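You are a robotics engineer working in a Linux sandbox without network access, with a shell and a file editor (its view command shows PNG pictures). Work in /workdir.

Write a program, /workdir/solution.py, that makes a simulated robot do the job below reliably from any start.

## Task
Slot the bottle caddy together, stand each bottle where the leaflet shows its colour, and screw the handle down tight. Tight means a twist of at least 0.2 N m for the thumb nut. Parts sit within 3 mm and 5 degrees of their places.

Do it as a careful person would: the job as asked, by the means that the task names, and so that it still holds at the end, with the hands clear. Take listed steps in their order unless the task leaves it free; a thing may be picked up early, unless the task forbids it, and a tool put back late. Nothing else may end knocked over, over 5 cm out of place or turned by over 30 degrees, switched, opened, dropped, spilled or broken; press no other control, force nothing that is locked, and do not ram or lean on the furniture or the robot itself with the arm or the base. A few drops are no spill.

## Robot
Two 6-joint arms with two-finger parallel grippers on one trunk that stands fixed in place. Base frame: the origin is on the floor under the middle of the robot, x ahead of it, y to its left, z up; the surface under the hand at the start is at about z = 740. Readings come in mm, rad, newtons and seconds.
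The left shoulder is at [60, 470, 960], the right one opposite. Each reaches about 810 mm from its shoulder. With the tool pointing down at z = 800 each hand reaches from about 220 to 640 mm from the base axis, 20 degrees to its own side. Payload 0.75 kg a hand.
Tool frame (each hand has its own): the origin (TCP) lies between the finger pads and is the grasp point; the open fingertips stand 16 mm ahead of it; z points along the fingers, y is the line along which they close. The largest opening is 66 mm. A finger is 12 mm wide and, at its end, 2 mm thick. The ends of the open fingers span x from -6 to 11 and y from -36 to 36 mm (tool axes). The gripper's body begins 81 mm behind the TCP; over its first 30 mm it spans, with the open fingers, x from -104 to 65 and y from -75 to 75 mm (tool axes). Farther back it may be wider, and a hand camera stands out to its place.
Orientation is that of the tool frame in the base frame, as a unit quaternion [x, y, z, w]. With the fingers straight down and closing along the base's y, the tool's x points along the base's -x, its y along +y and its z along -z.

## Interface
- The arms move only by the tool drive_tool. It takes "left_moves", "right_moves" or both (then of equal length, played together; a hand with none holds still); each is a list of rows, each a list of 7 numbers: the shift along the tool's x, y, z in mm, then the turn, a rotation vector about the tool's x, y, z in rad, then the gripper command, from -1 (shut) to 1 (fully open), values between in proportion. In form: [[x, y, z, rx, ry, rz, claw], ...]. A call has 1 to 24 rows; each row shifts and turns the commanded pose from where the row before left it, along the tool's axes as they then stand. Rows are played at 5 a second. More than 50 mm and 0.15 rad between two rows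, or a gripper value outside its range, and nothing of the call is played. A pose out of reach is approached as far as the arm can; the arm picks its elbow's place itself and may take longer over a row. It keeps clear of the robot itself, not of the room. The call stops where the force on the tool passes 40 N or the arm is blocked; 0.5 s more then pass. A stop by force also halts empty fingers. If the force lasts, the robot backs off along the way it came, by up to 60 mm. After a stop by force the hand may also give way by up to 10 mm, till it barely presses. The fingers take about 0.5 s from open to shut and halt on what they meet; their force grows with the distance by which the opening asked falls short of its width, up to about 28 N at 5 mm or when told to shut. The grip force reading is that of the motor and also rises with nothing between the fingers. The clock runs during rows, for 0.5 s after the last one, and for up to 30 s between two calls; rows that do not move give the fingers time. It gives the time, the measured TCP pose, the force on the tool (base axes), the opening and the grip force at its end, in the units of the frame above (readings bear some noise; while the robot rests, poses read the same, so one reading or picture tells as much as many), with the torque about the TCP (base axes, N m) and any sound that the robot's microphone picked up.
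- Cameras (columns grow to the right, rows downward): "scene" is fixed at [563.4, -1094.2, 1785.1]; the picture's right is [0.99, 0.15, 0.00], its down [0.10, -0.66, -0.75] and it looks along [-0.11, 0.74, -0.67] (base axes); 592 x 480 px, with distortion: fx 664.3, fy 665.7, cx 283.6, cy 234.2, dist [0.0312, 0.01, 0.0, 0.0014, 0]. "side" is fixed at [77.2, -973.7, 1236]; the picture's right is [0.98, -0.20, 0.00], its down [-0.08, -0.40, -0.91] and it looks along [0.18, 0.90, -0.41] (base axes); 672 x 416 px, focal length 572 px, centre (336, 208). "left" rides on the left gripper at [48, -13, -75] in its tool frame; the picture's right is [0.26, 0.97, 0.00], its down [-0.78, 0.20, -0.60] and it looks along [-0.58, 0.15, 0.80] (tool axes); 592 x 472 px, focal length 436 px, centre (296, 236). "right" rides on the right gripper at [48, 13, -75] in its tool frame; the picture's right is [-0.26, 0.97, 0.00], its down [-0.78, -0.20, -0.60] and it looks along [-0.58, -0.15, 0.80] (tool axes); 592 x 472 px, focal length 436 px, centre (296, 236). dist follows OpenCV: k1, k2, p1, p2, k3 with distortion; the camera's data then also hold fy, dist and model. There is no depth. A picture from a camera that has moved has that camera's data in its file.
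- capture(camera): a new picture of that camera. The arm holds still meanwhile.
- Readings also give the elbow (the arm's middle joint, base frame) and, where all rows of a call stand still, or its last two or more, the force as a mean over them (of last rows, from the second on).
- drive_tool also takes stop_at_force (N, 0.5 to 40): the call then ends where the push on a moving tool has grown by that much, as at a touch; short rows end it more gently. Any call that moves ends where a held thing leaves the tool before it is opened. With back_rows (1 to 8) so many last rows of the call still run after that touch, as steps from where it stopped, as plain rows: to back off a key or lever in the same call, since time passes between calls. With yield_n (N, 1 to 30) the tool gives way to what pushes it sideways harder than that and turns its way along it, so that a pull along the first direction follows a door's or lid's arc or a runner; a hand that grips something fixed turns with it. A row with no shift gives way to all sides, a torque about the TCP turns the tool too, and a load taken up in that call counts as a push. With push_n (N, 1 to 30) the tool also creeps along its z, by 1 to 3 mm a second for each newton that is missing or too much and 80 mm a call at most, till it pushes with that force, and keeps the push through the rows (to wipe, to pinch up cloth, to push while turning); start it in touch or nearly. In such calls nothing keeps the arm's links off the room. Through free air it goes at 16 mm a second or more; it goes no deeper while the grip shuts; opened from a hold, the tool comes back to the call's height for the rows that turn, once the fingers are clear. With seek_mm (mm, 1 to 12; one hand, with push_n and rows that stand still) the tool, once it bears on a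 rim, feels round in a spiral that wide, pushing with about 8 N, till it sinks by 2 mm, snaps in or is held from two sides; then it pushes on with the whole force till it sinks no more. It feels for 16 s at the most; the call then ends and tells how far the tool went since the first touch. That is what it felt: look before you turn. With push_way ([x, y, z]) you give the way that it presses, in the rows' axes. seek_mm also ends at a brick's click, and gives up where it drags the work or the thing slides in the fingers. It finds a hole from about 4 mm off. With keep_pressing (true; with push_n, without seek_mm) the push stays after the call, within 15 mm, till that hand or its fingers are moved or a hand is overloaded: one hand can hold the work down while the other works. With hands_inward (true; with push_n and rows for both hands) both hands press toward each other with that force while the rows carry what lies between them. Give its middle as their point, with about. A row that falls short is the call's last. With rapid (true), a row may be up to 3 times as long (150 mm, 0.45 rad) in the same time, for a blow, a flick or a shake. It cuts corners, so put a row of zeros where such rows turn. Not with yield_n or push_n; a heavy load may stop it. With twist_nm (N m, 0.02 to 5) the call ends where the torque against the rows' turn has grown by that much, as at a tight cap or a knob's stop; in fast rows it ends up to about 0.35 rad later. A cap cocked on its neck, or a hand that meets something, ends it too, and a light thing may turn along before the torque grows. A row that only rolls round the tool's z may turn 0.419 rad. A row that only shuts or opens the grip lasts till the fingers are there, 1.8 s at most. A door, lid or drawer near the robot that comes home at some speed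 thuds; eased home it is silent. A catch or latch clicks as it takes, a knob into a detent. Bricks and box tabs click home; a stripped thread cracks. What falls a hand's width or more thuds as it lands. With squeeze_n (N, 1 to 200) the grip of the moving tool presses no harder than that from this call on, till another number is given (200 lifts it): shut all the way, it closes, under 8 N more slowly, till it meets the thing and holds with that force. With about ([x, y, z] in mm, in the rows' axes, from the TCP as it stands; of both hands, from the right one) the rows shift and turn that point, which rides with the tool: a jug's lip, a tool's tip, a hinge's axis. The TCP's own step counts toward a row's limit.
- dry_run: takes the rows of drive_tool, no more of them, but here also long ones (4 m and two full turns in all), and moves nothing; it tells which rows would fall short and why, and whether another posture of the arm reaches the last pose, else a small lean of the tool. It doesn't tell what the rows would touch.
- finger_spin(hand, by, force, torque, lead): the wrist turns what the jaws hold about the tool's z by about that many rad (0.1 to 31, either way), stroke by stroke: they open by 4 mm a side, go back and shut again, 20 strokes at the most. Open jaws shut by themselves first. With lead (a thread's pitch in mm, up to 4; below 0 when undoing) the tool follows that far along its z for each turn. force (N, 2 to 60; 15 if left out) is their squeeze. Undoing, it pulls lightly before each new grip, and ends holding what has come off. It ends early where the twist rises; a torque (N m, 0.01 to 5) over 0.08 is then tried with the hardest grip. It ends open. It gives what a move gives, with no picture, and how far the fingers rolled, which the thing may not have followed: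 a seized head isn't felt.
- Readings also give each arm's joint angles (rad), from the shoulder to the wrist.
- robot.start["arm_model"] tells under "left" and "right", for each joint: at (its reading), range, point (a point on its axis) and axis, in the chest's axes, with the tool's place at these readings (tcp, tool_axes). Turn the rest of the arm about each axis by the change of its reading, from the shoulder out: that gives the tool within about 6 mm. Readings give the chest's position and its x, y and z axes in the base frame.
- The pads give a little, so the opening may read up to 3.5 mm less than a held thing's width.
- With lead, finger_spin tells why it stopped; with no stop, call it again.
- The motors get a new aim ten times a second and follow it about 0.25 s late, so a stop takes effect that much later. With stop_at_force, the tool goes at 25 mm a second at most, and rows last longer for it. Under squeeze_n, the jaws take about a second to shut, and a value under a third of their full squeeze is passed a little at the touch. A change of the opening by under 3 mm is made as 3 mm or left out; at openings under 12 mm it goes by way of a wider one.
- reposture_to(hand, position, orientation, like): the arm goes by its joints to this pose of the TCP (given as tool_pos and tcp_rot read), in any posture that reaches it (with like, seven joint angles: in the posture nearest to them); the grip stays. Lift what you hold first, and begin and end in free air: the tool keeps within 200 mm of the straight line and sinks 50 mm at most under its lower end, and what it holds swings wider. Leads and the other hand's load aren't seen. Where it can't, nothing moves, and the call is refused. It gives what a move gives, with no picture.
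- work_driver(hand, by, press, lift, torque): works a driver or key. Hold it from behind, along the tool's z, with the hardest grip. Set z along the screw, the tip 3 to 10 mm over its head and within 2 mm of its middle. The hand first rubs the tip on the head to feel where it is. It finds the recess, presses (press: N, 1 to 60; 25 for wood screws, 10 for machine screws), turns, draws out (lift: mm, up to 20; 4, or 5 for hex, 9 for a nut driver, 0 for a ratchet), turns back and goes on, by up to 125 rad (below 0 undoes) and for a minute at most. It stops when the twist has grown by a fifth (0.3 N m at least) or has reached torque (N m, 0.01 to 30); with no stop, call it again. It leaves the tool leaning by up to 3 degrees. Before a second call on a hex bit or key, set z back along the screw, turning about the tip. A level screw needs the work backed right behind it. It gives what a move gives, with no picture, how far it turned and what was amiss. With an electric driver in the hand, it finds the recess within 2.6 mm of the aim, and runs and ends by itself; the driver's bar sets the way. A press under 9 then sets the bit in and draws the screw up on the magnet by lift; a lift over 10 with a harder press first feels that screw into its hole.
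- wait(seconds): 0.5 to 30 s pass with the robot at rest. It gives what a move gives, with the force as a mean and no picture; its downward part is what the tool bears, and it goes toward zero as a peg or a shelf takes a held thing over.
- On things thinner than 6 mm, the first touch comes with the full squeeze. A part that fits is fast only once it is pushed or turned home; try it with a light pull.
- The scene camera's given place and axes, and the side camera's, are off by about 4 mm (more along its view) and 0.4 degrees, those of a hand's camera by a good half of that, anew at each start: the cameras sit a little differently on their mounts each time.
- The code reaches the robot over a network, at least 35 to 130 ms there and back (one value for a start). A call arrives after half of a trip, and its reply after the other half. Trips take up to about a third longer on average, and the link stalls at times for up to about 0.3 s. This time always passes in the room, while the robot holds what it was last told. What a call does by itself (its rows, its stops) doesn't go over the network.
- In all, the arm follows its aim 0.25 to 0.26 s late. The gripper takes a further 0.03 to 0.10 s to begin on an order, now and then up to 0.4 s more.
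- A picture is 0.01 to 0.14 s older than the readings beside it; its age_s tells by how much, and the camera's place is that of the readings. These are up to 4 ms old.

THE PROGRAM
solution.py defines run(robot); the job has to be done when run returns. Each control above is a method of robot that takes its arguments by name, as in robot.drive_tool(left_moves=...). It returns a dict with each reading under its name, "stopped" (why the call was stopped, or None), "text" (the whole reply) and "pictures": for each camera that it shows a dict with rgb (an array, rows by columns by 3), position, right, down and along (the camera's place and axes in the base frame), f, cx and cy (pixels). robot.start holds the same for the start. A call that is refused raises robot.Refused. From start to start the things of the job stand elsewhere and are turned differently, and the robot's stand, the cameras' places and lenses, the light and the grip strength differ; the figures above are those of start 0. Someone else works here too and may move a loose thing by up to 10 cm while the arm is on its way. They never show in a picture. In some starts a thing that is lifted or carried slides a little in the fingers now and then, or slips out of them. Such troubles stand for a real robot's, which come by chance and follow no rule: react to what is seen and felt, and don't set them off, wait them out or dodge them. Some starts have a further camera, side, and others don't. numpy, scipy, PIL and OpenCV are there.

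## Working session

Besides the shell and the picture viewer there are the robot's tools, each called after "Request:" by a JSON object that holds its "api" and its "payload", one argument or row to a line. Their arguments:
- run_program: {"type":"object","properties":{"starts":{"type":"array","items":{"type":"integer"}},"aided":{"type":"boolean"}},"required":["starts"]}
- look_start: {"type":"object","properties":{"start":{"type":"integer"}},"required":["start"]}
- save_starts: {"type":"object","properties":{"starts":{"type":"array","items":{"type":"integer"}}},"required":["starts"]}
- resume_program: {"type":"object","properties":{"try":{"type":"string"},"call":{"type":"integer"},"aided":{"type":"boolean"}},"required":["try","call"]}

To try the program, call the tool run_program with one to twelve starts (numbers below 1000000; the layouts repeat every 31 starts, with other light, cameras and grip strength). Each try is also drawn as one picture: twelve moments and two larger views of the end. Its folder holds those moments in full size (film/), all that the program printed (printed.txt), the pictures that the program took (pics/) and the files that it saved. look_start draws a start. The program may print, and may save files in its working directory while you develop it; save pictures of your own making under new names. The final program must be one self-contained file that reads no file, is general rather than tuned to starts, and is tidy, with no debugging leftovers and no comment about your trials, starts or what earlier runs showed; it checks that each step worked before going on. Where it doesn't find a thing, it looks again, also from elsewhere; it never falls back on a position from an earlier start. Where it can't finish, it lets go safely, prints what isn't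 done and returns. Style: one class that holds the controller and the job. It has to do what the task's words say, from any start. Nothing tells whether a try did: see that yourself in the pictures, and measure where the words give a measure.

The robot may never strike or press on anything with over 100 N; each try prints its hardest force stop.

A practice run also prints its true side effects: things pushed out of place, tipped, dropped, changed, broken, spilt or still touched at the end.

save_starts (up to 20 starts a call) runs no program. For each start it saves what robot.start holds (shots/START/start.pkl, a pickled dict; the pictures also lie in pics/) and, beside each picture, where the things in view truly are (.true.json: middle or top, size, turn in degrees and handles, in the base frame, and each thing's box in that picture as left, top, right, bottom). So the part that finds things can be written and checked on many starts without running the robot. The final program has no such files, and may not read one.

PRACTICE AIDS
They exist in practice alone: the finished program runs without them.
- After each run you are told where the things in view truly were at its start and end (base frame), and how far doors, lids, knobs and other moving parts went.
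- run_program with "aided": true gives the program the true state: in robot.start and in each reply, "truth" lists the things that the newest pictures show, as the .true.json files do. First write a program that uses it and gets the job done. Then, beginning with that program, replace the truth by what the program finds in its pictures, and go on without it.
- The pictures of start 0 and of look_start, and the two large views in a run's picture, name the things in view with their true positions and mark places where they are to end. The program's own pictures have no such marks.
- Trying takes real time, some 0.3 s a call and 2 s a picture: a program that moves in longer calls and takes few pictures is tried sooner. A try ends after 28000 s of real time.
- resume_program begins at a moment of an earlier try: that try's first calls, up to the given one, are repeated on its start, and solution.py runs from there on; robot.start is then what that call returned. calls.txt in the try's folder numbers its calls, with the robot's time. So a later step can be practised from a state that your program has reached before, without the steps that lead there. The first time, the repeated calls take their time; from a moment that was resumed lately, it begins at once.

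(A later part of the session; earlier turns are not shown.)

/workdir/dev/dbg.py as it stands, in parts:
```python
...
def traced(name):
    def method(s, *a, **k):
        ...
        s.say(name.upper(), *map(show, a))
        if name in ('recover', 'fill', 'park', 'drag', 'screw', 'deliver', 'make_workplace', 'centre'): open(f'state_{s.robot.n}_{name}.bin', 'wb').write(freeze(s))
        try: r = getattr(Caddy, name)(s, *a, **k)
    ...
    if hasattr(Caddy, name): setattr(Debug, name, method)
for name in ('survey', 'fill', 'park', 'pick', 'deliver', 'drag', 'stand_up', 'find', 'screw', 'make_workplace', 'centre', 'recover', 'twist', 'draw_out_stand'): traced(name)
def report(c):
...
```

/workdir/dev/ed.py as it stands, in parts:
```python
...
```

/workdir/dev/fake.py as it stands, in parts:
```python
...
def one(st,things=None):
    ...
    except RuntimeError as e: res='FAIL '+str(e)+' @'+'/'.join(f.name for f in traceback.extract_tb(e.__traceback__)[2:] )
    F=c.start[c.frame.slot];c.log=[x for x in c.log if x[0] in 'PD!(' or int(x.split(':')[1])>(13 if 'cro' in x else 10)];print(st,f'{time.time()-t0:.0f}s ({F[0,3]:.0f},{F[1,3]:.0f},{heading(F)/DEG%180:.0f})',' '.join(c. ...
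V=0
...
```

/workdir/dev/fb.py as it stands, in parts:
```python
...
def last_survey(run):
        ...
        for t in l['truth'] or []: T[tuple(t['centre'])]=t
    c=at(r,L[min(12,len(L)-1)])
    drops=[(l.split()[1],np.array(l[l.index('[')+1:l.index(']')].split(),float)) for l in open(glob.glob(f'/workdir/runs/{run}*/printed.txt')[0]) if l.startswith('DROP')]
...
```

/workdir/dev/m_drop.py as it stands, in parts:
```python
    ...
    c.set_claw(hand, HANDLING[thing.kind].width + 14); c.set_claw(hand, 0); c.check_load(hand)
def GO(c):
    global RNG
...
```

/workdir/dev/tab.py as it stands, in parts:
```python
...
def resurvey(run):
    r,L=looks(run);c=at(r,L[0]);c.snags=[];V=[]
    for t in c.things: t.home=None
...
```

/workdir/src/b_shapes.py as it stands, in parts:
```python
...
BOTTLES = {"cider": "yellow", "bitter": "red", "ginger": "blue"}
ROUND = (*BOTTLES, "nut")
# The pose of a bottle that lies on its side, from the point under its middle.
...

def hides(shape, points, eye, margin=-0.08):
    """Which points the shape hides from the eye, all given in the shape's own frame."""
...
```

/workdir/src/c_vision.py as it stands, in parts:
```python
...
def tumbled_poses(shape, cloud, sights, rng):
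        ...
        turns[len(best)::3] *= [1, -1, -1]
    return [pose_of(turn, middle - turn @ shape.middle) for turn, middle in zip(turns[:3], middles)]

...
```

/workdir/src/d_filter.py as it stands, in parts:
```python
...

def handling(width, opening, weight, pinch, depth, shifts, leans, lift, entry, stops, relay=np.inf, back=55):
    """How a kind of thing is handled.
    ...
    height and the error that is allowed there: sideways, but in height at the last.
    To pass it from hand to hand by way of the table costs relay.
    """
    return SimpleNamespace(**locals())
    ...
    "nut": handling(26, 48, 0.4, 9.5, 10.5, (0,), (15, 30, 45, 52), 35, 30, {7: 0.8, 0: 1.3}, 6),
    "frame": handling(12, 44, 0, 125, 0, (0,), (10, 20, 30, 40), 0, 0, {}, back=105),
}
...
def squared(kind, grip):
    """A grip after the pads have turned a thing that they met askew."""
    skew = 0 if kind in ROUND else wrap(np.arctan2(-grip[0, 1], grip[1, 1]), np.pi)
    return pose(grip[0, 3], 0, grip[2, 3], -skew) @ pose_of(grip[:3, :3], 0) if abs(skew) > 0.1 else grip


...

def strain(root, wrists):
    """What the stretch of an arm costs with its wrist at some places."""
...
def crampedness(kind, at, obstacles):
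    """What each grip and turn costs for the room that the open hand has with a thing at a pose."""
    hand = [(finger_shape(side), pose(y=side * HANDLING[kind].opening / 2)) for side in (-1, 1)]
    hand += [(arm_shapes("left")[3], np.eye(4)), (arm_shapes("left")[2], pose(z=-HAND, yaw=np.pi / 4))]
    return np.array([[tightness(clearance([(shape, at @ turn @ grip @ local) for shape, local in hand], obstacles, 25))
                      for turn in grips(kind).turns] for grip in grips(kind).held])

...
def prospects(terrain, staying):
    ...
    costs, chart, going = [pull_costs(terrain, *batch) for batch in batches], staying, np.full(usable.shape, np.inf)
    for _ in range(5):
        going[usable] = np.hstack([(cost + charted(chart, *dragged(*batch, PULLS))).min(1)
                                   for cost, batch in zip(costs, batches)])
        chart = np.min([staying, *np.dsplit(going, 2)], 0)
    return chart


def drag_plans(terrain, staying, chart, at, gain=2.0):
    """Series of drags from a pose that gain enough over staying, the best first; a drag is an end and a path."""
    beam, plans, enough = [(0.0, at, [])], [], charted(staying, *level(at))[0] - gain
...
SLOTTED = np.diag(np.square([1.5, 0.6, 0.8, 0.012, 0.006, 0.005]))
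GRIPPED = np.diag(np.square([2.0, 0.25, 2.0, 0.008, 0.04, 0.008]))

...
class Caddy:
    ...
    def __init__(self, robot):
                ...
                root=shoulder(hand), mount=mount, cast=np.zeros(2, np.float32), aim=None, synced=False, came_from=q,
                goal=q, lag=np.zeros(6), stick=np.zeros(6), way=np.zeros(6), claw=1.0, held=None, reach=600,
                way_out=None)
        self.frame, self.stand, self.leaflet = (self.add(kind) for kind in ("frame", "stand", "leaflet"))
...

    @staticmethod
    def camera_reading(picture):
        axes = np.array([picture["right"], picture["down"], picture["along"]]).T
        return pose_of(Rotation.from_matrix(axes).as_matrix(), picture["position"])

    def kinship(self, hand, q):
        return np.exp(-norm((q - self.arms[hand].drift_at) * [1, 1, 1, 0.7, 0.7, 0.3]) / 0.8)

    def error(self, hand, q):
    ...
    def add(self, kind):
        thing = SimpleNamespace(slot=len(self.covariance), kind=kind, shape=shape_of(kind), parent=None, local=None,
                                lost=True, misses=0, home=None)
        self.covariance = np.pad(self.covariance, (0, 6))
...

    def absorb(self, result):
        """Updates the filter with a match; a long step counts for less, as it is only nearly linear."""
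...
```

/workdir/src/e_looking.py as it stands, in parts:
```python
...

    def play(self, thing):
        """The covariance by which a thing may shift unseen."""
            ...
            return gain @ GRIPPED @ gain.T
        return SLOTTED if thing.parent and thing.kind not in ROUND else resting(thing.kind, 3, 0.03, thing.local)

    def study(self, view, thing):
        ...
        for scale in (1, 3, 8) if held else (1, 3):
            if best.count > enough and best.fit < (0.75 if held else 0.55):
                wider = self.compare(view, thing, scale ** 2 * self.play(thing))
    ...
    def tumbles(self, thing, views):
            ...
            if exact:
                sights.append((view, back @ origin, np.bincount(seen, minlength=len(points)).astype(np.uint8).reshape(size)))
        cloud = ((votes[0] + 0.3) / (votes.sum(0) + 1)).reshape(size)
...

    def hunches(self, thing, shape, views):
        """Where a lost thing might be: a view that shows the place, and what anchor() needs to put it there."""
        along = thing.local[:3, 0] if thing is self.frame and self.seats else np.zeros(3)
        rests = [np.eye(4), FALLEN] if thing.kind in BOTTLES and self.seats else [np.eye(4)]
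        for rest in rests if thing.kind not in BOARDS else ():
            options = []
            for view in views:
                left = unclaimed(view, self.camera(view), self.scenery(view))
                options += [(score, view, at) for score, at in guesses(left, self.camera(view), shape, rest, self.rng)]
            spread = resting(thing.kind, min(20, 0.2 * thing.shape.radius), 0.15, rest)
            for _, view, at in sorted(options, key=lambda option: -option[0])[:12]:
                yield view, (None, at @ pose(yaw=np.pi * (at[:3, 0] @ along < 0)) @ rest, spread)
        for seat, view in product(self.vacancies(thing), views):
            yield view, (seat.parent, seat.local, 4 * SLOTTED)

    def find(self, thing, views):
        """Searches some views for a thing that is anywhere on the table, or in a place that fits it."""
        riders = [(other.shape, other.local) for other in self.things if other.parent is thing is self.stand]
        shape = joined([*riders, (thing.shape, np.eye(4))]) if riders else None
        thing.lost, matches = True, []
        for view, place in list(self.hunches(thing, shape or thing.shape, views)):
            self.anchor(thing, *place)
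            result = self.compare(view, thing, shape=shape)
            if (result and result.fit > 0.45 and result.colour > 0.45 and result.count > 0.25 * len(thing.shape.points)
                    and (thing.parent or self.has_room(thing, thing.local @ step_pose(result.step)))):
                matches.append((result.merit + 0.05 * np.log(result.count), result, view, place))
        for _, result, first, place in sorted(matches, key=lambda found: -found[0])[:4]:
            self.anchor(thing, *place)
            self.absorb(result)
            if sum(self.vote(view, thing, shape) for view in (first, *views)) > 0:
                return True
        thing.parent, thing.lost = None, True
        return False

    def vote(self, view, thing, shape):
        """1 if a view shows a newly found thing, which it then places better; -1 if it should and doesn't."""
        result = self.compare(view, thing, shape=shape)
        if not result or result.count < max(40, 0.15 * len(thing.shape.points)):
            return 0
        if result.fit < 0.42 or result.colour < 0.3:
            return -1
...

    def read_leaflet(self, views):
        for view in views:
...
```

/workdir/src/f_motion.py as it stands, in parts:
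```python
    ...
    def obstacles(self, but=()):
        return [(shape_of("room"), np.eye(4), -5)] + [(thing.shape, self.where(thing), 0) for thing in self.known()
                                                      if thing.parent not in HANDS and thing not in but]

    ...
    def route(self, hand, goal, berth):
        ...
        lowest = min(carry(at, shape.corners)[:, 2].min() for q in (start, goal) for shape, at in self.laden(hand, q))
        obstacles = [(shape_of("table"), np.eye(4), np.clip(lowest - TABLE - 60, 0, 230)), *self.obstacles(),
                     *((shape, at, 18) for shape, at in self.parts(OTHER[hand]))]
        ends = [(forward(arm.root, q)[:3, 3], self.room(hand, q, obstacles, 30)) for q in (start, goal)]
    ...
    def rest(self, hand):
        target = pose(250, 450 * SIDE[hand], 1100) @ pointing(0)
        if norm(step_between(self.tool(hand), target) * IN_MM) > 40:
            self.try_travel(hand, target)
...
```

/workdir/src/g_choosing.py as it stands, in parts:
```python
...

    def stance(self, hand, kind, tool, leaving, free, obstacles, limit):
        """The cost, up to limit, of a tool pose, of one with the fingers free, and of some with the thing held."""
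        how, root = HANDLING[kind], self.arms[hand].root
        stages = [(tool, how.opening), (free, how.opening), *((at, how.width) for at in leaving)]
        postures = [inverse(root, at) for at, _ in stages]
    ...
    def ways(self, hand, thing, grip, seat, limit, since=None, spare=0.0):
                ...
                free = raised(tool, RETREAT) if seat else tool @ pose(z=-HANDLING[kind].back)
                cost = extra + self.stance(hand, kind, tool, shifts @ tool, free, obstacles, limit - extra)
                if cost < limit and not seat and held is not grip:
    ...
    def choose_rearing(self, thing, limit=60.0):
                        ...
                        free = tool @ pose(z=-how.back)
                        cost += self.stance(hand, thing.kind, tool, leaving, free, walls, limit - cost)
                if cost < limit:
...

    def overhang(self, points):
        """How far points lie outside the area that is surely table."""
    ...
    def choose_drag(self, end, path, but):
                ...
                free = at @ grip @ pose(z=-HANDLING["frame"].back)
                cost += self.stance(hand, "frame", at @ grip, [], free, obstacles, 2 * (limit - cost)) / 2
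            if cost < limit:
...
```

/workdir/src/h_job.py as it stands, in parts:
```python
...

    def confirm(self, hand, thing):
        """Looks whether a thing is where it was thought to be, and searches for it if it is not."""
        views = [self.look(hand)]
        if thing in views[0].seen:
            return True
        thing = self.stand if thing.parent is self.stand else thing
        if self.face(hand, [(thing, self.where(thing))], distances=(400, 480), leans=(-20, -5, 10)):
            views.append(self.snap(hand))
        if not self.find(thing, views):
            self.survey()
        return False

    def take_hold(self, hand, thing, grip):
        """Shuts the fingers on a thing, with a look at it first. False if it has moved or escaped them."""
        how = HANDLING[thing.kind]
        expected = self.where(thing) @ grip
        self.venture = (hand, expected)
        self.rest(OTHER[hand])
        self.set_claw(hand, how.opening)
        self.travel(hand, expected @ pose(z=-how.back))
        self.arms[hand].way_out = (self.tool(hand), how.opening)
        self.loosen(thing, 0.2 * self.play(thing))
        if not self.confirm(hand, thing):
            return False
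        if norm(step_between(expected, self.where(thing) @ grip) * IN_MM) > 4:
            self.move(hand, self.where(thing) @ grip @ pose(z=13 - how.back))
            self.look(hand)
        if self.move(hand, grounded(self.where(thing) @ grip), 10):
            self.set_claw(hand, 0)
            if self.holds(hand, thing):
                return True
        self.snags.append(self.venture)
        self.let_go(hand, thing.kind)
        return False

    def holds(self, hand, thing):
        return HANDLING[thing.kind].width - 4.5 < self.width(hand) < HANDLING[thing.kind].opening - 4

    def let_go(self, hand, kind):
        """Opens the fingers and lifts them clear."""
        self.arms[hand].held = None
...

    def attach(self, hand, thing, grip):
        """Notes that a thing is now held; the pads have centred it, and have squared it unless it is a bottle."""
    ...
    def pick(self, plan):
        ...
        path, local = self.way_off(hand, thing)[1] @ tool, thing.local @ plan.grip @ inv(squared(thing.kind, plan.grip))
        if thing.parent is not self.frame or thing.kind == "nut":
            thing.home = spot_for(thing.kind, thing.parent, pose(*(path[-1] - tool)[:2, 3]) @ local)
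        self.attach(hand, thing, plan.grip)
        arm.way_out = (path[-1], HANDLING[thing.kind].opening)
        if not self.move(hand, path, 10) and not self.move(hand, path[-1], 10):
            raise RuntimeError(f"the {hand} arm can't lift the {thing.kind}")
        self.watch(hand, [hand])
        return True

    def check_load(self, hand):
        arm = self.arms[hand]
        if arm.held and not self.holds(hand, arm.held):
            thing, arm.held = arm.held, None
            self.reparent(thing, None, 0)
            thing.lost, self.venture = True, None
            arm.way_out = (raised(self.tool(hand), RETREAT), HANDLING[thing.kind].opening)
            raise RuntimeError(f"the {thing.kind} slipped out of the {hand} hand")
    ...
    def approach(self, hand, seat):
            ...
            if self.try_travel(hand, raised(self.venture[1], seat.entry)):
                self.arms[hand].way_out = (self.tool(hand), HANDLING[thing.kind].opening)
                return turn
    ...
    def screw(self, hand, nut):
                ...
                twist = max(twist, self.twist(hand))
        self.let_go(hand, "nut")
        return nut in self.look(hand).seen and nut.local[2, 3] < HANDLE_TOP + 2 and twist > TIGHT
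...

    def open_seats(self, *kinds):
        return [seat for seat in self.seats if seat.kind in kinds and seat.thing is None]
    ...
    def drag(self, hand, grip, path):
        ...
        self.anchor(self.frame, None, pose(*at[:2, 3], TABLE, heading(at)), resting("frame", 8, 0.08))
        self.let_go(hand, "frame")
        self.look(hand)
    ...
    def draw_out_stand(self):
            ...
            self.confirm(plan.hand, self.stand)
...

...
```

```bash
cd /workdir/dev; cat > /tmp/e.py <<'EOF'
from ed import *
between(E,'    def hunches(','    def read_leaflet(','''    def hunches(self, thing, shape, views):
        """Where a lost thing might be: views that may show the place, and what anchor() needs to put it there."""
        along = thing.local[:3, 0] if thing is self.frame and self.seats else np.zeros(3)
        rests = [np.eye(4), FALLEN] if thing.kind in BOTTLES and self.seats else [np.eye(4)]
        for rest in rests if thing.kind not in BOARDS else ():
            options = []
            for view in views:
                left = unclaimed(view, self.camera(view), self.scenery(view))
                options += [(score, view, at) for score, at in guesses(left, self.camera(view), shape, rest, self.rng)]
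            spread = resting(thing.kind, min(20, 0.2 * thing.shape.radius), 0.15, rest)
            for _, view, at in sorted(options, key=lambda option: -option[0])[:12]:
                yield [view], (None, at @ pose(yaw=np.pi * (at[:3, 0] @ along < 0)) @ rest, spread)
        for seat in self.vacancies(thing):
            yield views, (seat.parent, seat.local, 4 * SLOTTED)
        for at in self.tumbles(thing, views) if thing.kind in SLATS and thing.fell_at is not None else ():
            yield views, (None, at, TUMBLED)

    def find(self, thing, views):
        """Searches some views for a thing that is anywhere on the table, or in a place that fits it."""
        riders = [(other.shape, other.local) for other in self.things if other.parent is thing is self.stand]
        shape = joined([*riders, (thing.shape, np.eye(4))]) if riders else None
        thing.lost, leads = True, []
        for showing, place in list(self.hunches(thing, shape or thing.shape, views)):
            self.anchor(thing, *place)
            promises = [self.promise(view, thing, shape) for view in showing]
            if max(promises) > 0:
                leads.append((max(promises), place, [showing[np.argmax(promises)], *views]))
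        before = self.memory()
        best, most = None, 0
        for _, place, voters in sorted(leads, key=lambda lead: -lead[0])[:6]:
            self.anchor(thing, *place)
            votes = sum(self.vote(view, thing, shape) for view in voters)
            if votes > most:
                best, most = self.memory(), votes
            self.recall(before)
        thing.parent, thing.lost = None, True
        self.recall(best or [])
        return not thing.lost

    def promise(self, view, thing, shape):
        """How well a view fits a thing near where it is supposed to be; 0 if it is not there."""
        result = self.compare(view, thing, shape=shape)
        if (result and result.fit > 0.45 and result.colour > 0.45 and result.count > 0.25 * len(thing.shape.points)
                and (thing.parent or self.has_room(thing, thing.local @ step_pose(result.step)))):
            return result.merit + 0.05 * np.log(result.count)
        return 0

    def vote(self, view, thing, shape):
        """Over 0 if a view shows a newly found thing, which it then places better; -1 if it should and doesn't."""
        result = self.compare(view, thing, shape=shape)
        if not result or result.count < max(40, 0.15 * len(thing.shape.points)):
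            return 0
        if result.fit < 0.42 or result.colour < 0.3:
            return -1
        self.absorb(result)
        return 2 * result.fit - 0.4

''')
sub(D,'''    def absorb(self''','''    def memory(self):
        """All that is estimated now, to be recalled after trying out a supposition."""
        states = [(each, dict(vars(each))) for each in (*self.arms.values(), *self.things)]
        return [(self, {"covariance": self.covariance.copy()}), *states]

    def recall(self, memory):
        for each, state in memory:
            vars(each).update(state)
        self.covariance = self.covariance.copy()

    def absorb(self''')
sub(D,"lost=True, misses=0, home=None)","lost=True, misses=0, home=None, fell_at=None)")
sub(D,"GRIPPED = ","TUMBLED = np.diag(np.square([5, 4, 4, 0.2, 0.04, 0.04]))\nGRIPPED = ")
sub(B,'ROUND = (*BOTTLES, "nut")','SLATS, ROUND = (*BOARDS, "handle"), (*BOTTLES, "nut")')
sub(C,"""    return [pose_of(turn, middle - turn @ shape.middle) for turn, middle in zip(turns[:3], middles)]""",
"""    return [pose_of(turn, middle) @ pose(roll=flip) @ pose(*-shape.middle)
            for turn, middle in zip(turns[:3], middles) for flip in (0, np.pi)]""")
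EOF
./py /tmp/e.py
python - <<'EOF'
s=open('/workdir/dev/fb.py').read().replace("c=at(r,L[min(12,len(L)-1)])","c=at(r,L[0])");open('/workdir/dev/fb.py','w').write(s)
EOF
cat > /tmp/t.py <<'EOF'
from fb import *
V=[];ov=Caddy.vote
def vote(s,*a):
    r=ov(s,*a);V.append(r);return r
Caddy.vote=vote
orc=Caddy.recall
def recall(s,m):
    if V: print('      ',f'{sum(V):.1f}',tell(t,s.where(t)),t.parent and t.parent.kind,' '.join(f'{(x+.4)*50:.0f}' if x>0 else '-' for x in V if x))
    V.clear();orc(s,m)
Caddy.recall=recall
for run in sys.argv[1:]:
    c,views,T=last_survey(run);views=views[:14]
    for t in c.known('frame','stand'):
        for v in views: c.study(v,t)
    for t in sorted(c.things,key=lambda t:t.kind!='handle'):
        if t.lost and t.fell_at is not None:
            print(run,t.kind,len(views),'TRUE',truths(c,t,T))
            t0=time.time();ok=c.find(t,views);print('  =>',ok and tell(t,c.where(t)),f'{time.time()-t0:.0f}s')
EOF
./py /tmp/t.py 043_start208 043_start205 043_start215 > /tmp/o1 2>&1 & ./py /tmp/t.py 043_start206 043_start213 > /tmp/o2 2>&1; wait; cat /tmp/o1 /tmp/o2 | awk '/TRUE/{n=0} {n++; if(n<=3||/=>|stand/)print}'
```

```text
043_start208 side 14 TRUE ['[502.0, 303.0, 760.0] yaw-12 tilt90 z[740.0, 780.0]']
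       5.2 [503. 309. 760.] yaw-11 tilt90 z740-780 None 80 75 62 80 62
       5.2 [502. 310. 760.] yaw-11 tilt90 z740-780 None 80 75 62 80 62
  => [503. 309. 760.] yaw-11 tilt90 z740-780 11s
043_start208 middle 14 TRUE ['[364.0, 340.0, 764.0] yaw-75 tilt90 z[751.0, 777.0]']
       8.8 [364. 345. 764.] yaw-74 tilt90 z751-777 None 93 95 73 72 86 92 71
       8.8 [364. 345. 764.] yaw-74 tilt90 z750-777 None 92 94 74 72 86 92 70
  => [364. 345. 764.] yaw-74 tilt90 z751-777 10s
043_start208 cross 14 TRUE ['[593.0, 316.0, 752.0] yaw-63 tilt102 z[742.0, 761.0]']
       8.7 [594. 324. 752.] yaw-62 tilt102 z742-761 None 84 80 81 83 78 84 84
       8.7 [594. 324. 751.] yaw-62 tilt102 z742-761 None 84 80 83 83 78 84 83
  => [594. 324. 752.] yaw-62 tilt102 z742-761 12s
043_start205 side 14 TRUE ['[358.0, 286.0, 779.0] yaw88 tilt0 z[748.0, 810.0]']
       7.6 [358. 285. 779.] yaw88 tilt0 z748-810 None 84 83 91 77 83 81
       2.3 [367. 286. 779.] yaw88 tilt165 z747-811 None 86 82 58 -
  => [357. 285. 779.] yaw88 tilt0 z748-810 9s
043_start205 cross 14 TRUE ['[487.0, 286.0, 793.0] yaw-89 tilt0 z[762.0, 824.0]']
       5.7 [492. 287. 792.] yaw-89 tilt14 z760-824 None 94 59 48 47 93 66
       1.0 [494. 287. 793.] yaw-89 tilt166 z758-829 None 86 - - - 87 44 61
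  => [492. 287. 792.] yaw-89 tilt14 z760-824 10s
043_start215 handle 14 TRUE []
       11.3 [591. 137. 748.] yaw-78 tilt2 z740-756 None 94 93 94 90 87 88 92 90
       11.3 [591. 137. 748.] yaw-78 tilt178 z740-755 None 93 92 93 89 86 88 93 90
  => [591. 137. 748.] yaw-78 tilt2 z740-756 13s
043_start215 cross 14 TRUE []
       8.1 [508.  61. 788.] yaw24 tilt90 z739-837 None 86 86 78 82 70 68 73
       8.1 [509.  61. 788.] yaw24 tilt90 z739-837 None 87 86 78 83 70 68 73
  => [509.  61. 788.] yaw24 tilt90 z739-837 13s
043_start206 handle 14 TRUE []
       10.9 [588. 114. 747.] yaw63 tilt1 z740-755 None 92 92 94 93 91 90 79 74
       10.8 [588. 114. 747.] yaw63 tilt0 z740-755 None 91 91 93 92 91 89 77 76
  => [588. 114. 747.] yaw63 tilt179 z740-755 11s
043_start206 side 14 TRUE []
  => False 9s
043_start206 cross 14 TRUE []
       7.1 [414. 191. 782.] yaw-67 tilt8 z740-824 None 81 81 80 79 82 70
       4.5 [414. 191. 780.] yaw-67 tilt172 z739-822 None 77 51 55 49 58 55
  => [414. 191. 782.] yaw-67 tilt8 z740-824 11s
043_start213 side 14 TRUE ['[400.0, 392.0, 784.0] yaw75 tilt40 z[758.0, 810.0]']
       3.3 [397. 392. 790.] yaw75 tilt49 z768-813 None 70 70 52 52
       2.6 [392. 393. 795.] yaw74 tilt42 z767-823 None 67 68 62 62 -
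  => [397. 392. 790.] yaw75 tilt49 z768-813 9s
043_start213 middle 14 TRUE ['[440.0, 308.0, 765.0] yaw75 tilt90 z[752.0, 777.0]']
       2.0 [548. 273. 750.] yaw49 tilt99 z741-759 None 60 62 43 - - 43 61 54
       6.9 [543. 264. 747.] yaw48 tilt82 z740-755 None 63 74 55 55 61 57 67 75
  => [543. 264. 747.] yaw48 tilt82 z740-755 12s
043_start213 cross 14 TRUE ['[566.0, 293.0, 747.0] yaw49 tilt98 z[740.0, 754.0]']
       6.4 [432. 274. 760.] yaw75 tilt91 z748-772 None 60 51 60 64 81 52 55 60
       6.3 [431. 274. 760.] yaw75 tilt91 z747-773 None 63 47 59 66 74 48 55 63
       -0.5 [491. 366. 775.] yaw75 tilt1 z744-807 stand 55 53 - - 50 46 -
  => [432. 274. 760.] yaw75 tilt91 z749-771 12s
```

```bash
cd /workdir/dev; cat > /tmp/e.py <<'EOF'
from ed import *
# ---- grips
sub(D,"relay=np.inf, back=55):","relay=np.inf, back=55,\n             axial=False):")
sub(D,"""    To pass it from hand to hand by way of the table costs relay.
""","""    To pass it from hand to hand by way of the table costs relay. The fingers leave it upward, unless axial.
""")
sub(D,"{}, back=105),","{}, back=105, axial=True),")
sub(D,'''    skew = 0 if kind in ROUND else wrap(np.arctan2(-grip[0, 1], grip[1, 1]), np.pi)
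    return pose(grip[0, 3], 0, grip[2, 3], -skew) @ pose_of(grip[:3, :3], 0) if abs(skew) > 0.1 else grip
''','''    if kind in ROUND or abs(grip[0, 1]) < 0.1:
        return grip
    skew = wrap(np.arctan2(-grip[0, 1], grip[1, 1]), np.pi)
    return pose(grip[0, 3], 0, grip[2, 3], -skew) @ pose_of(grip[:3, :3], 0)
''')
sub(D,'''def strain(root''','''def pinching(width):
    """How a thing of some width is gripped when it is turned any way."""
    return SimpleNamespace(width=width, opening=min(width + 16, OPENING), back=65, axial=True)


def stray_grips(kind):
    """Grips from all four sides on a board or the handle, each with its cost and its way of handling."""
    shape = shape_of(kind)
    for depth, shift, lean, quarter, yaw in product((22, 12, 8, 5), HANDLING[kind].shifts, (0, -20, 20, -40, 40, -60, 60),
                                                    range(4), (0, np.pi)):
        width, height = np.roll((shape.high - shape.low)[1:], quarter)
        tool = pose(shift) @ pointing(yaw, lean * DEG) @ pose(-3, 0, depth / 2 - 16)
        tool = pose(*shape.middle, roll=quarter * np.pi / 2) @ raised(tool, height / 2 - depth - tip_height(tool))
        yield 30 / depth + (shift / 35) ** 2 + (lean / 22) ** 2, tool, pinching(width)


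def strain(root''')
sub(D,'''    hand = [(finger_shape(side), pose(y=side * HANDLING[kind].opening / 2)) for side in (-1, 1)]
    hand += [(arm_shapes("left")[3], np.eye(4)), (arm_shapes("left")[2], pose(z=-HAND, yaw=np.pi / 4))]
    return np.array([[tightness(clearance([(shape, at @ turn @ grip @ local) for shape, local in hand], obstacles, 25))
''','''    return np.array([[tightness(clearance(hand_parts(at @ turn @ grip, HANDLING[kind].opening), obstacles, 25))
''')
sub(B,'''def hides(shape''','''def hand_parts(tool, width):
    """The shapes of either hand and its wrist, with their poses."""
    fingers = [(finger_shape(side), tool @ pose(y=side * width / 2)) for side in (-1, 1)]
    return [*fingers, (arm_shapes("left")[3], tool), (arm_shapes("left")[2], tool @ pose(z=-HAND, yaw=np.pi / 4))]


def hides(shape''')
sub(D,"""reach=600,
                way_out=None)""","""reach=600,
                how=None, way_out=None)""")
# ---- looking
sub(E,'''        return SLOTTED if thing.parent and''','''        if self.astray(thing):
            return TUMBLED / 4
        return SLOTTED if thing.parent and''')
sub(E,'''    def play(self''','''    @staticmethod
    def astray(thing):
        """Whether a board or the handle has come to rest in another way than it is kept."""
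        if thing.kind not in SLATS or thing.parent or thing.lost:
            return False
        return thing.kind in BOARDS or tilt(thing.local) > 0.15 or thing.local[2, 3] > TABLE + 3

    def play(self''')
sub(E,"best.fit < (0.75 if held else 0.55)","best.fit < (0.75 if held or self.astray(thing) else 0.55)")
sub(E,'''            yield views, (None, at, TUMBLED)''','''            if thing.kind in BOARDS or at[2, 2] > 0:
                yield views, (None, at, TUMBLED)''')
sub(E,'''for view in voters)
''','''for view in voters) * (0.85 if self.astray(thing) else 1)
''')
sub(E,'''"""Searches some views for a thing that is anywhere on the table, or in a place that fits it."""''','''"""Searches some views for a thing, and keeps the place for which most of them vote."""''')
sub(E,'''                sights.append((view, back @ origin, np.bincount(seen, minlength=len(points)).astype(np.uint8).reshape(size)))''',
'''                shown = np.bincount(seen, minlength=len(points)).astype(np.uint8)
                sights.append((view, back @ origin, shown.reshape(size)))''')
# ---- motion
sub(F,'''        return [(shape_of("room"), np.eye(4), -5)] + [(thing.shape, self.where(thing), 0) for thing in self.known()
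                                                      if thing.parent not in HANDS and thing not in but]''',
'''        return [(shape_of("room"), np.eye(4), -5),
                *((thing.shape, self.where(thing), 0) for thing in self.known() if thing not in but)]''')
sub(F,'''0, 230)), *self.obstacles(),
                     *((shape''','''0, 230)),
                     *self.obstacles([arm.held]), *((shape''')
sub(F,"        if norm(step_between(self.tool(hand), target) * IN_MM) > 40:","        if not self.arms[hand].held and norm(step_between(self.tool(hand), target) * IN_MM) > 40:")
# ---- choosing
sub(G,"def stance(self, hand, kind, tool","def stance(self, hand, how, tool")
sub(G,"        how, root = HANDLING[kind], self.arms[hand].root\n","        root = self.arms[hand].root\n")
sub(G,"cost = extra + self.stance(hand, kind, tool,","cost = extra + self.stance(hand, HANDLING[kind], tool,")
sub(G,"self.stance(hand, thing.kind, tool, leaving","self.stance(hand, how, tool, leaving")
sub(G,'self.stance(hand, "frame", at','self.stance(hand, HANDLING["frame"], at')
sub(G,'''    def overhang(self''','''    def choose_stray_grip(self, thing, limit=60.0):
        """The best hand, grip and way of handling for a board or the handle that has gone astray, if any."""
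        at, best = self.where(thing), (None, None, None)
        walls = [(shape_of("table"), np.eye(4), 0), *self.obstacles([thing])]
        for (cost, grip, how), hand in product(stray_grips(thing.kind), HANDS):
            tool = at @ grip
            if cost < limit and tool[2, 2] < -0.5 and tip_height(tool) > TABLE - 1:
                leaving, free = [raised(tool, height) for height in (25, 50, 75)], tool @ pose(z=-how.back)
                cost += self.stance(hand, how, tool, leaving, free, walls, limit - cost)
                if cost < limit:
                    best, limit = (hand, grip, how), cost
        return best

    def homeward(self, hand, thing, grip):
        """What it would cost to put a thing back where it was kept."""
        return min((cost for cost, _ in self.ways(hand, thing, grip, thing.home, 60)), default=np.inf)

    def choose_meeting(self, giver, limit=80.0):
        """The best pose in the air for passing a held thing to the other hand, and that hand's grip, if any."""
        taker, thing, best = OTHER[giver], self.arms[giver].held, (None, None)
        choice, held, obstacles = grips(thing.kind), inv(thing.local), self.obstacles([thing])
        hows = {giver: self.arms[giver].how, taker: pinching(HANDLING[thing.kind].width)}
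        giving = [(shape, at, 8) for shape, at in hand_parts(held, hows[giver].opening)]
        for index, turn in product(np.argsort(choice.costs), choice.turns):
            grip = turn @ choice.held[index]
            base = choice.costs[index] + tightness(clearance(hand_parts(grip, hows[taker].opening), giving, 25))
            if base >= limit:
                continue
            base += min(self.homeward(taker, thing, grip), 30)
            ways = [held[:3, 2] + grip[:3, 2], (held - grip)[:3] @ [0, 0, -HAND, 1]]
            between = Rotation.align_vectors([-UP, [0, SIDE[giver], 0]], unit(np.array(ways)))[0].as_matrix()
            for x, z, yaw, lean in product((340, 420), (1000, 1070), (0, -25, 25), (0, 25)):
                at = pose(x, 0, z, yaw * DEG, -lean * DEG) @ pose_of(between, 0) @ pose(*-thing.shape.middle)
                cost = base + tightness(clearance([(thing.shape, at)], obstacles) - 25)
                for hand, tool in ((giver, at @ held), (taker, at @ grip)):
                    if cost < limit:
                        free = tool @ pose(z=-hows[hand].back)
                        cost += self.stance(hand, hows[hand], tool, [], free, obstacles, limit - cost)
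                if cost < limit:
                    best, limit = (at, grip), cost
        return best

    def overhang(self''')
# ---- job
between(H,'    def confirm(self','    def attach(self','''    def confirm(self, hand, thing):
        """Looks whether a thing is where it was thought to be, and searches for it if it is not."""
        views = [self.look(hand)]
        if thing in views[0].seen or thing.parent in HANDS:
            return thing in views[0].seen
        thing = self.stand if thing.parent is self.stand else thing
        if self.face(hand, [(thing, self.where(thing))], distances=(400, 480), leans=(-20, -5, 10)):
            views.append(self.snap(hand))
        if self.astray(thing) or not self.find(thing, views):
            thing.lost = True
            self.survey()
        return False

    def take_hold(self, hand, thing, grip, how=None):
        """Shuts the fingers on a thing, with a look at it first. False if it has moved or escaped them."""
        arm, expected = self.arms[hand], self.where(thing) @ grip
        arm.how, self.venture = how or HANDLING[thing.kind], (hand, expected)
        self.rest(OTHER[hand])
        self.set_claw(hand, arm.how.opening)
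        self.travel(hand, expected @ pose(z=-arm.how.back))
        arm.way_out = self.tool(hand)
        self.loosen(thing, 0.2 * self.play(thing))
        if not self.confirm(hand, thing):
            return False
        if norm(step_between(expected, self.where(thing) @ grip) * IN_MM) > 4:
            self.move(hand, self.where(thing) @ grip @ pose(z=13 - arm.how.back))
            self.look(hand)
        if arm.how.opening < arm.how.width + 6:
            self.line_up(hand, thing, grip @ pose(z=-25))
        if self.move(hand, grounded(self.where(thing) @ grip), 10):
            self.set_claw(hand, 0)
            if self.holds(hand):
                return True
        self.snags.append(self.venture)
        self.let_go(hand)
        return False

    def line_up(self, hand, thing, local):
        """Brings the tool along its axis to a pose near a thing, till the fingers are centred there."""
        for _ in range(4):
            self.move(hand, self.where(thing) @ local @ [pose(z=-12), np.eye(4)], 7)
            self.look(hand)
            if abs(step_between(self.tool(hand), self.where(thing) @ local)[1]) < 0.7:
                break

    def holds(self, hand):
        return self.arms[hand].how.width - 4.5 < self.width(hand) < self.arms[hand].how.opening - 3

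    def let_go(self, hand):
        """Opens the fingers and takes them clear."""
        arm = self.arms[hand]
        arm.held = None
        self.set_claw(hand, arm.how.opening)
        tool = self.tool(hand)
        self.move(hand, tool @ pose(z=-arm.how.back) if arm.how.axial else raised(tool, RETREAT), 10)

''')
sub(H,'''        if thing.parent is not self.frame or thing.kind == "nut":''','''        if thing.kind == "nut" or not (thing.parent is self.frame or self.astray(thing)):''')
sub(H,'''        self.attach(hand, thing, plan.grip)
        arm.way_out = (path[-1], HANDLING[thing.kind].opening)
        if not self.move(hand, path, 10) and not self.move(hand, path[-1], 10):
            raise RuntimeError(f"the {hand} arm can't lift the {thing.kind}")
        self.watch(hand, [hand])
        return True
''','''        self.lift(hand, thing, plan.grip, path)
        return True

    def lift(self, hand, thing, grip, path):
        self.attach(hand, thing, grip)
        self.arms[hand].way_out = path[-1]
        if not self.move(hand, path, 10) and not self.move(hand, path[-1], 10):
            raise RuntimeError(f"the {hand} arm can't lift the {thing.kind}")
        self.watch(hand, [hand])
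''')
sub(H,"self.holds(hand, arm.held)","self.holds(hand)")
sub(H,'''            thing.lost, self.venture = True, None
            arm.way_out = (raised(self.tool(hand), RETREAT), HANDLING[thing.kind].opening)''','''            thing.lost, thing.fell_at, self.venture = True, thing.local[:3, 3], None
            arm.way_out = raised(self.tool(hand), RETREAT)''')
sub(H,"way_out = (self.tool(hand), HANDLING[thing.kind].opening)","way_out = self.tool(hand)")
sub(H,"self.let_go(hand, thing.kind)","self.let_go(hand)",9)
sub(H,'self.let_go(hand, "nut")','self.let_go(hand)')
sub(H,'self.let_go(hand, "frame")','self.let_go(hand)')
sub(H,'self.let_go(plan.hand, plan.thing.kind)','self.let_go(plan.hand)')
sub(H,'''    def open_seats(self''','''    def hand_over(self, giver):
        """Passes a held board or the handle to the other hand in the air, and gives the hand that then holds it."""
        taker, thing = OTHER[giver], self.arms[giver].held
        self.arms[giver].how = pinching(self.arms[giver].how.width)
        at, grip = self.choose_meeting(giver)
        if at is None:
            return giver
        self.rest(taker)
        self.travel(giver, at @ inv(thing.local))
        self.watch(giver, [giver, taker] if self.face(taker, [(thing, at)]) else [giver], 4)
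        if not self.take_hold(taker, thing, grip, pinching(HANDLING[thing.kind].width)):
            return giver
        self.attach(taker, thing, grip)
        self.let_go(giver)
        self.watch(taker, [taker, giver])
        return taker

    def put_back(self, hand):
        """Takes a held thing to where it was kept, by way of the other hand if it is held amiss for that."""
        thing = self.arms[hand].held
        for _ in range(4):
            grip = inv(thing.local)
            if thing.kind in SLATS and (abs(grip[2, 1]) > 0.5 or self.homeward(hand, thing, grip) > 40):
                hand = self.hand_over(hand)
        self.arms[hand].how = HANDLING[thing.kind]
        self.deliver(hand, thing.home)

    def retrieve(self, thing):
        """Picks up a board or the handle that has gone astray, and puts it back."""
        if self.face(self.nearer(thing), [(thing, self.where(thing))]):
            self.look(self.nearer(thing))
        hand, grip, how = self.choose_stray_grip(thing)
        if hand and self.take_hold(hand, thing, grip, how):
            self.lift(hand, thing, grip, [raised(self.tool(hand), 75)])
            self.put_back(hand)

    def open_seats(self''')
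sub(H,'''"""Searches for bottles that are no longer seen, and stands up those that have fallen, where there is room."""''','''"""Searches for bottles that are no longer seen, and picks up what has fallen, where there is room."""''')
sub(H,'''        for thing in self.known(*BOTTLES) * 3:
            if not thing.lost and lies(thing.local):
                self.stand_up(thing)
''','''        for thing in self.known() * 3:
            if self.astray(thing):
                self.retrieve(thing)
            elif thing.kind in BOTTLES and not thing.lost and lies(thing.local):
                self.stand_up(thing)
''')
sub(H,'''            if arm.way_out:
                outside, opening = arm.way_out
                self.set_claw(hand, 0 if arm.held else opening)
                self.move(hand, pose_of(self.tool(hand)[:3, :3], outside[:3, 3]), 10)
            if arm.held:
                self.deliver(hand, arm.held.home)''','''            if arm.way_out is not None:
                self.set_claw(hand, 0 if arm.held else arm.how.opening)
                self.move(hand, pose_of(self.tool(hand)[:3, :3], arm.way_out[:3, 3]), 10)
            if arm.held:
                self.put_back(hand)''')
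EOF
./py /tmp/e.py; cd ..; grep -n "self.obstacles()\|way_out\|let_go(\|holds(" src/*.py | cut -c1-140 | grep -v "let_go(hand)$"; cat dev/stress.py | head -40
```

```text
src/d_filter.py:290:                how=None, way_out=None)
src/f_motion.py:181:            arm.way_out = None
src/f_motion.py:200:        obstacles = [(shape_of("table"), np.eye(4), 20), *self.obstacles(),
src/h_job.py:27:        arm.way_out = self.tool(hand)
src/h_job.py:38:            if self.holds(hand):
src/h_job.py:52:    def holds(self, hand):
src/h_job.py:55:    def let_go(self, hand):
src/h_job.py:86:        self.arms[hand].way_out = path[-1]
src/h_job.py:93:        if arm.held and not self.holds(hand):
src/h_job.py:97:            arm.way_out = raised(self.tool(hand), RETREAT)
src/h_job.py:125:                self.arms[hand].way_out = self.tool(hand)
src/h_job.py:140:            if self.room(hand, inverse(self.arms[hand].root, path[0]), self.obstacles(), 0, self.width(hand)) < -3:
src/h_job.py:303:        self.let_go(giver)
src/h_job.py:367:            self.let_go(plan.hand)
src/h_job.py:452:            if arm.way_out is not None:
src/h_job.py:454:                self.move(hand, pose_of(self.tool(hand)[:3, :3], arm.way_out[:3, 3]), 10)
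# stress.py seeds: rehearsal with jittered layouts, varied reach and things moved by someone else
from fake import *
import fake,copy
class Stress(Fake):
    def take_hold(s,h,t,g):
        s.count+=1
        if s.count in s.moments and t.parent is None and t.kind!='frame':
            at=s.where(t)
            for _ in range(50):
                a,d=s.R.uniform(0,6.3),s.R.uniform(40,100); new=pose(d*np.cos(a),d*np.sin(a))@at
                near=min(outreach(x.root,new) for x in s.arms.values())
                if clearance([(t.shape,raised(new,1))],s.obstacles([t]),15)>=15 and s.overhang(carry(new,t.shape.corners)).max()<-15 and near<max(680,min(outreach(x.root,at) for x in s.arms.values())):
                    t.local=new; s.log.append(f'!M{t.kind[:3]}({new[0,3]:.0f},{new[1,3]:.0f})'); return False
        return Fake.take_hold(s,h,t,g)
def go(k):
    R=np.random.default_rng(k); st=k%31; things=copy.deepcopy(TRUTH[st]); off=R.normal(0,5,2)
    for t in things: t['centre']=np.array(t['centre'],float); t['centre'][:2]+=off+R.normal(0,2,2)
    c=Stress(st,things,LEAF.get(st)); c.R=R; c.count=0; c.moments=R.integers(1,24,2); t0=time.time(); res='ok'
    for a in c.arms.values(): a.reach=R.choice([600,600,580])
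    try: c.survey();c.seats=c.make_seats();c.assemble()
    except RuntimeError as e: res='FAIL '+str(e)+' @'+'/'.join(f.name for f in traceback.extract_tb(e.__traceback__)[2:])
    c.log=[x for x in c.log if x[0] in 'PD!(' or int(x.split(':')[1])>(15 if 'cro' in x else 14)]; print(k,st,f'{time.time()-t0:.0f}s',' '.join(c.log),res,flush=True); return c
if __name__=='__main__':
    for k in eval(sys.argv[1]): go(k)
```

```bash
cd /workdir/dev; cat > /tmp/e.py <<'EOF'
from ed import *
sub(H,'''            if self.room(hand, inverse(self.arms[hand].root, path[0]), self.obstacles(), 0, self.width(hand)) < -3:''',
'''            q = inverse(self.arms[hand].root, path[0])
            if self.room(hand, q, self.obstacles([thing]), 0, self.width(hand)) < -3:''')
between(H,'''        for _ in range(4):
            grip = inv(thing.local)''','    def retrieve(','''        for _ in range(5):
            grip = inv(thing.local)
            if thing.kind in ROUND or (abs(grip[2, 1]) < 0.5 and self.homeward(hand, thing, grip) < np.inf):
                self.arms[hand].how = HANDLING[thing.kind]
                return self.deliver(hand, thing.home)
            hand = self.hand_over(hand)
        raise RuntimeError(f"no hand can put the {thing.kind} back")

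''')
sub(H,'''            if arm.held:
                self.put_back(hand)''','''        for hand, arm in self.arms.items():
            if arm.held:
                self.put_back(hand)''')
sub(H,"grip @ pose(z=-25))","grip @ pose(z=-28))")
between(D,'''    shape = shape_of(kind)
    for depth, shift''','def strain(','''    shape, leans = shape_of(kind), (0, -20, 20, -40, 40, -60, 60)
    for depth, shift, lean, quarter, yaw in product((22, 12, 8, 5), HANDLING[kind].shifts, leans, range(4), (0, np.pi)):
        width, height = np.roll((shape.high - shape.low)[1:], quarter)
        if depth < height + 8:
            tool = pose(shift) @ pointing(yaw, lean * DEG) @ pose(-3, 0, depth / 2 - 16)
            tool = pose(*shape.middle, roll=quarter * np.pi / 2) @ raised(tool, height / 2 - depth - tip_height(tool))
            yield 30 / depth + (shift / 35) ** 2 + (lean / 22) ** 2, tool, pinching(width)


''')
EOF
./py /tmp/e.py
sed -i "s/'twist', 'draw_out_stand')/'twist', 'draw_out_stand', 'retrieve', 'hand_over', 'put_back', 'take_hold')/; s/'make_workplace', 'centre'): open/'make_workplace', 'centre', 'retrieve', 'hand_over'): open/" dbg.py
python - <<'EOF'
s=open('/workdir/dev/m_drop.py').read()
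s=s[:s.index('def GO(c)')]+'''DROPPED = set()
STAGES = (("middle", "side"), ("cross",), ("handle",))
def approach(c, hand, seat):
    thing = c.arms[hand].held
    if seat.parent is c.frame and thing.slot not in DROPPED:
        DROPPED.add(thing.slot); drop_on_way(c, hand, seat, np.random.default_rng(c.robot.n).uniform(0.1, 0.7))
    return Caddy.approach(c, hand, seat)
def assemble(c):
    Caddy.assemble(c)
    for seat in c.open_seats(*ROUND): seat.kind = 'none'
Debug.approach, Debug.assemble = approach, assemble
'''
open('/workdir/dev/m_drop.py','w').write(s)
EOF
cat > /tmp/t.py <<'EOF'
from fb import *
for run in sys.argv[1:]:
    c,views,T=last_survey(run)
    for a in c.arms.values(): a.how=None
    for t in sorted(c.things,key=lambda t:(t.kind!='handle',t.kind!='cross')):
        if t.lost and t.fell_at is not None: c.find(t,views)
    for t in c.things:
        if c.astray(t):
            t0=time.time();h,g,how=c.choose_stray_grip(t);print(run,t.kind,tell(t,c.where(t)),h,h and (g[:3,3],g[:3,2],how.width),f'{time.time()-t0:.0f}s')
            m=c.memory()
            if h:
                c.anchor(t,h,inv(g),0);c.arms[h].held=t;c.arms[h].how=how
                for k in range(3):
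                    cost=c.homeward(h,t,g)
                    if abs(g[2,1])<.5 and cost<np.inf: print('    home',h,round(cost));break
                    t0=time.time();a,g2=c.choose_meeting(h)
                    if a is None: print('   no meeting');break
                    print('    meet',tell(t,a),g2[:3,3],(a@g)[:3,2],(a@g2)[:3,2],f'{time.time()-t0:.0f}s')
                    c.arms[h].held=None;h=OTHER[h];g=g2;c.anchor(t,h,inv(g),0);c.arms[h].held=t;c.arms[h].how=pinching(6)
            c.recall(m)
EOF
./py /tmp/t.py 043_start208 043_start205 043_start215 > /tmp/o1 2>&1 & ./py /tmp/t.py 043_start206 043_start213 > /tmp/o2 2>&1; wait; cat /tmp/o1 /tmp/o2 | sed 's/array//g; s/  */ /g'
```

```text
043_start208 side [502. 309. 760.] yaw-11 tilt90 z740-780 left (([-75.6 , 8.94, 31. ]), ([ 0.34, -0.94, 0. ]), 62.0) 0s
 meet [ 420. 0. 1070.] yaw-1 tilt54 z1034-1106 [-0. 0. 50.] [ 0.44 -0.57 -0.69] [ 0.11 0.8 -0.59] 1s
 meet [ 420. 0. 1000.] yaw-58 tilt30 z946-1054 [-76. 0. 50.69] [ 0.25 0.43 -0.87] [ 0.52 -0.2 -0.83] 0s
 home left 5
043_start208 middle [363. 345. 764.] yaw-74 tilt90 z751-777 None None 0s
043_start208 cross [593. 324. 752.] yaw-62 tilt102 z742-762 left (([43.8 , 15.94, 31. ]), ([-0.34, -0.94, 0. ]), 62.0) 0s
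 meet [ 340. 0. 1000.] yaw56 tilt45 z931-1069 [-26. 0. 50.] [ 0.67 -0.47 -0.57] [-0.12 0.7 -0.71] 0s
 no meeting
043_start205 side [358. 285. 779.] yaw88 tilt0 z748-810 left (([81.92, 0. , 69.72]), ([-0.34, 0. , -0.94]), 6.0) 0s
 home left 2
043_start205 cross [492. 287. 791.] yaw-89 tilt14 z760-822 left (([23., 0., 66.]), ([-0., 0., -1.]), 6.0) 0s
 home left 2
043_start215 cross [508. 61. 788.] yaw24 tilt90 z739-837 left (([18.84, 6.36, 31. ]), ([ 0.87, -0.5 , 0. ]), 62.0) 0s
 meet [ 420. 0. 1070.] yaw-58 tilt54 z1046-1094 [47.26 0. 47.23] [ 0.2 -0.87 -0.44] [ 0.21 0.88 -0.43] 0s
 meet [ 340. 0. 1000.] yaw-68 tilt26 z962-1038 [-34.34 0. 50.29] [ 0.11 0.62 -0.77] [ 0.54 -0.29 -0.79] 0s
 home left 4
043_start206 side [341. 309. 799.] yaw83 tilt5 z765-833 left (([-3., 0., 66.]), ([-0., 0., -1.]), 6.0) 0s
 home left 2
043_start206 cross [414. 190. 782.] yaw-67 tilt8 z740-824 left (([-43.8 , 0. , 74.94]), ([ 0.34, 0. , -0.94]), 6.0) 0s
 home left 1
043_start213 side [398. 392. 788.] yaw75 tilt44 z763-813 left (([ 7.44, 0. , 72.72]), ([-0.34, 0. , -0.94]), 6.0) 1s
 home left 2
043_start213 middle [441. 307. 765.] yaw75 tilt90 z752-778 left (([-58., 7., 31.]), ([-0., -1., 0.]), 62.0) 0s
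 meet [ 340. 0. 1070.] yaw10 tilt56 z1009-1131 [15. 0. 50.] [ 0.42 -0.55 -0.72] [ 0.11 0.82 -0.56] 0s
 no meeting
043_start213 cross [567. 291. 747.] yaw48 tilt98 z740-754 left (([-40.2 , -15.94, 31. ]), ([-0.34, 0.94, -0. ]), 62.0) 0s
 meet [ 420. 0. 1070.] yaw10 tilt43 z1044-1096 [34.17 -0. 50.13] [ 0.47 -0.62 -0.63] [ 0.16 0.7 -0.7 ] 0s
 meet [ 420. 0. 1000.] yaw69 tilt27 z959-1041 [-47.26 0. 47.23] [ 0.53 0.22 -0.82] [ 0.14 -0.58 -0.8 ] 0s
 meet [ 420. 0. 1000.] yaw68 tilt26 z962-1038 [34.34 -0. 50.29] [ 0.11 -0.62 -0.77] [ 0.54 0.29 -0.79] 0s
```

```bash
cd /workdir/dev; cat > /tmp/e.py <<'EOF'
from ed import *
sub(D,'''    for depth, shift, lean, quarter, yaw in product((22, 12, 8, 5), HANDLING[kind].shifts, leans, range(4), (0, np.pi)):''',
'''    shifts = [x for x in range(-108, 109, 12)
              if depths(shape.planes, np.array(list(product((x - 7, x, x + 7), [0], (4, shape.high[2] - 4))))).max() < 0]
    for depth, shift, lean, quarter, yaw in product((22, 12, 8, 5), shifts, leans, range(4), (0, np.pi)):''')
sub(D,'''    shifts = [x for x in range(-108, 109, 12)
              if depths(shape.planes, np.array(list(product((x - 7, x, x + 7), [0], (4, shape.high[2] - 4))))).max() < 0]''',
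'''    section = np.array(list(product((-7, 0, 7), [0], (4, shape.high[2] - 4))))
    shifts = [x for x in range(-108, 109, 12) if depths(shape.planes, section + [x, 0, 0]).max() < 0]''')
sub(G,'''            base += min(self.homeward(taker, thing, grip), 30)
            ways = [held[:3, 2] + grip[:3, 2], (held - grip)[:3] @ [0, 0, -HAND, 1]]
''','''            wrist = carry(grip, -HAND * UP)
            base += min(self.homeward(taker, thing, grip), 50 - min(abs(wrist[0]), 130) / 6)
            ways = [held[:3, 2] + grip[:3, 2], carry(held, -HAND * UP) - wrist]
''')
sub(G,'''and that hand's grip, if any."""''','''and that hand's grip, if any.

        A grip with which the thing can't be put back is to leave room for passing it on again.
        """''')
sub(E,"            if votes > most:","            if votes > most and (thing.parent or self.has_room(thing, thing.local)):")
EOF
./py /tmp/e.py; python mk.py dbg.py m_drop.py
```

```text
2580 lines
```

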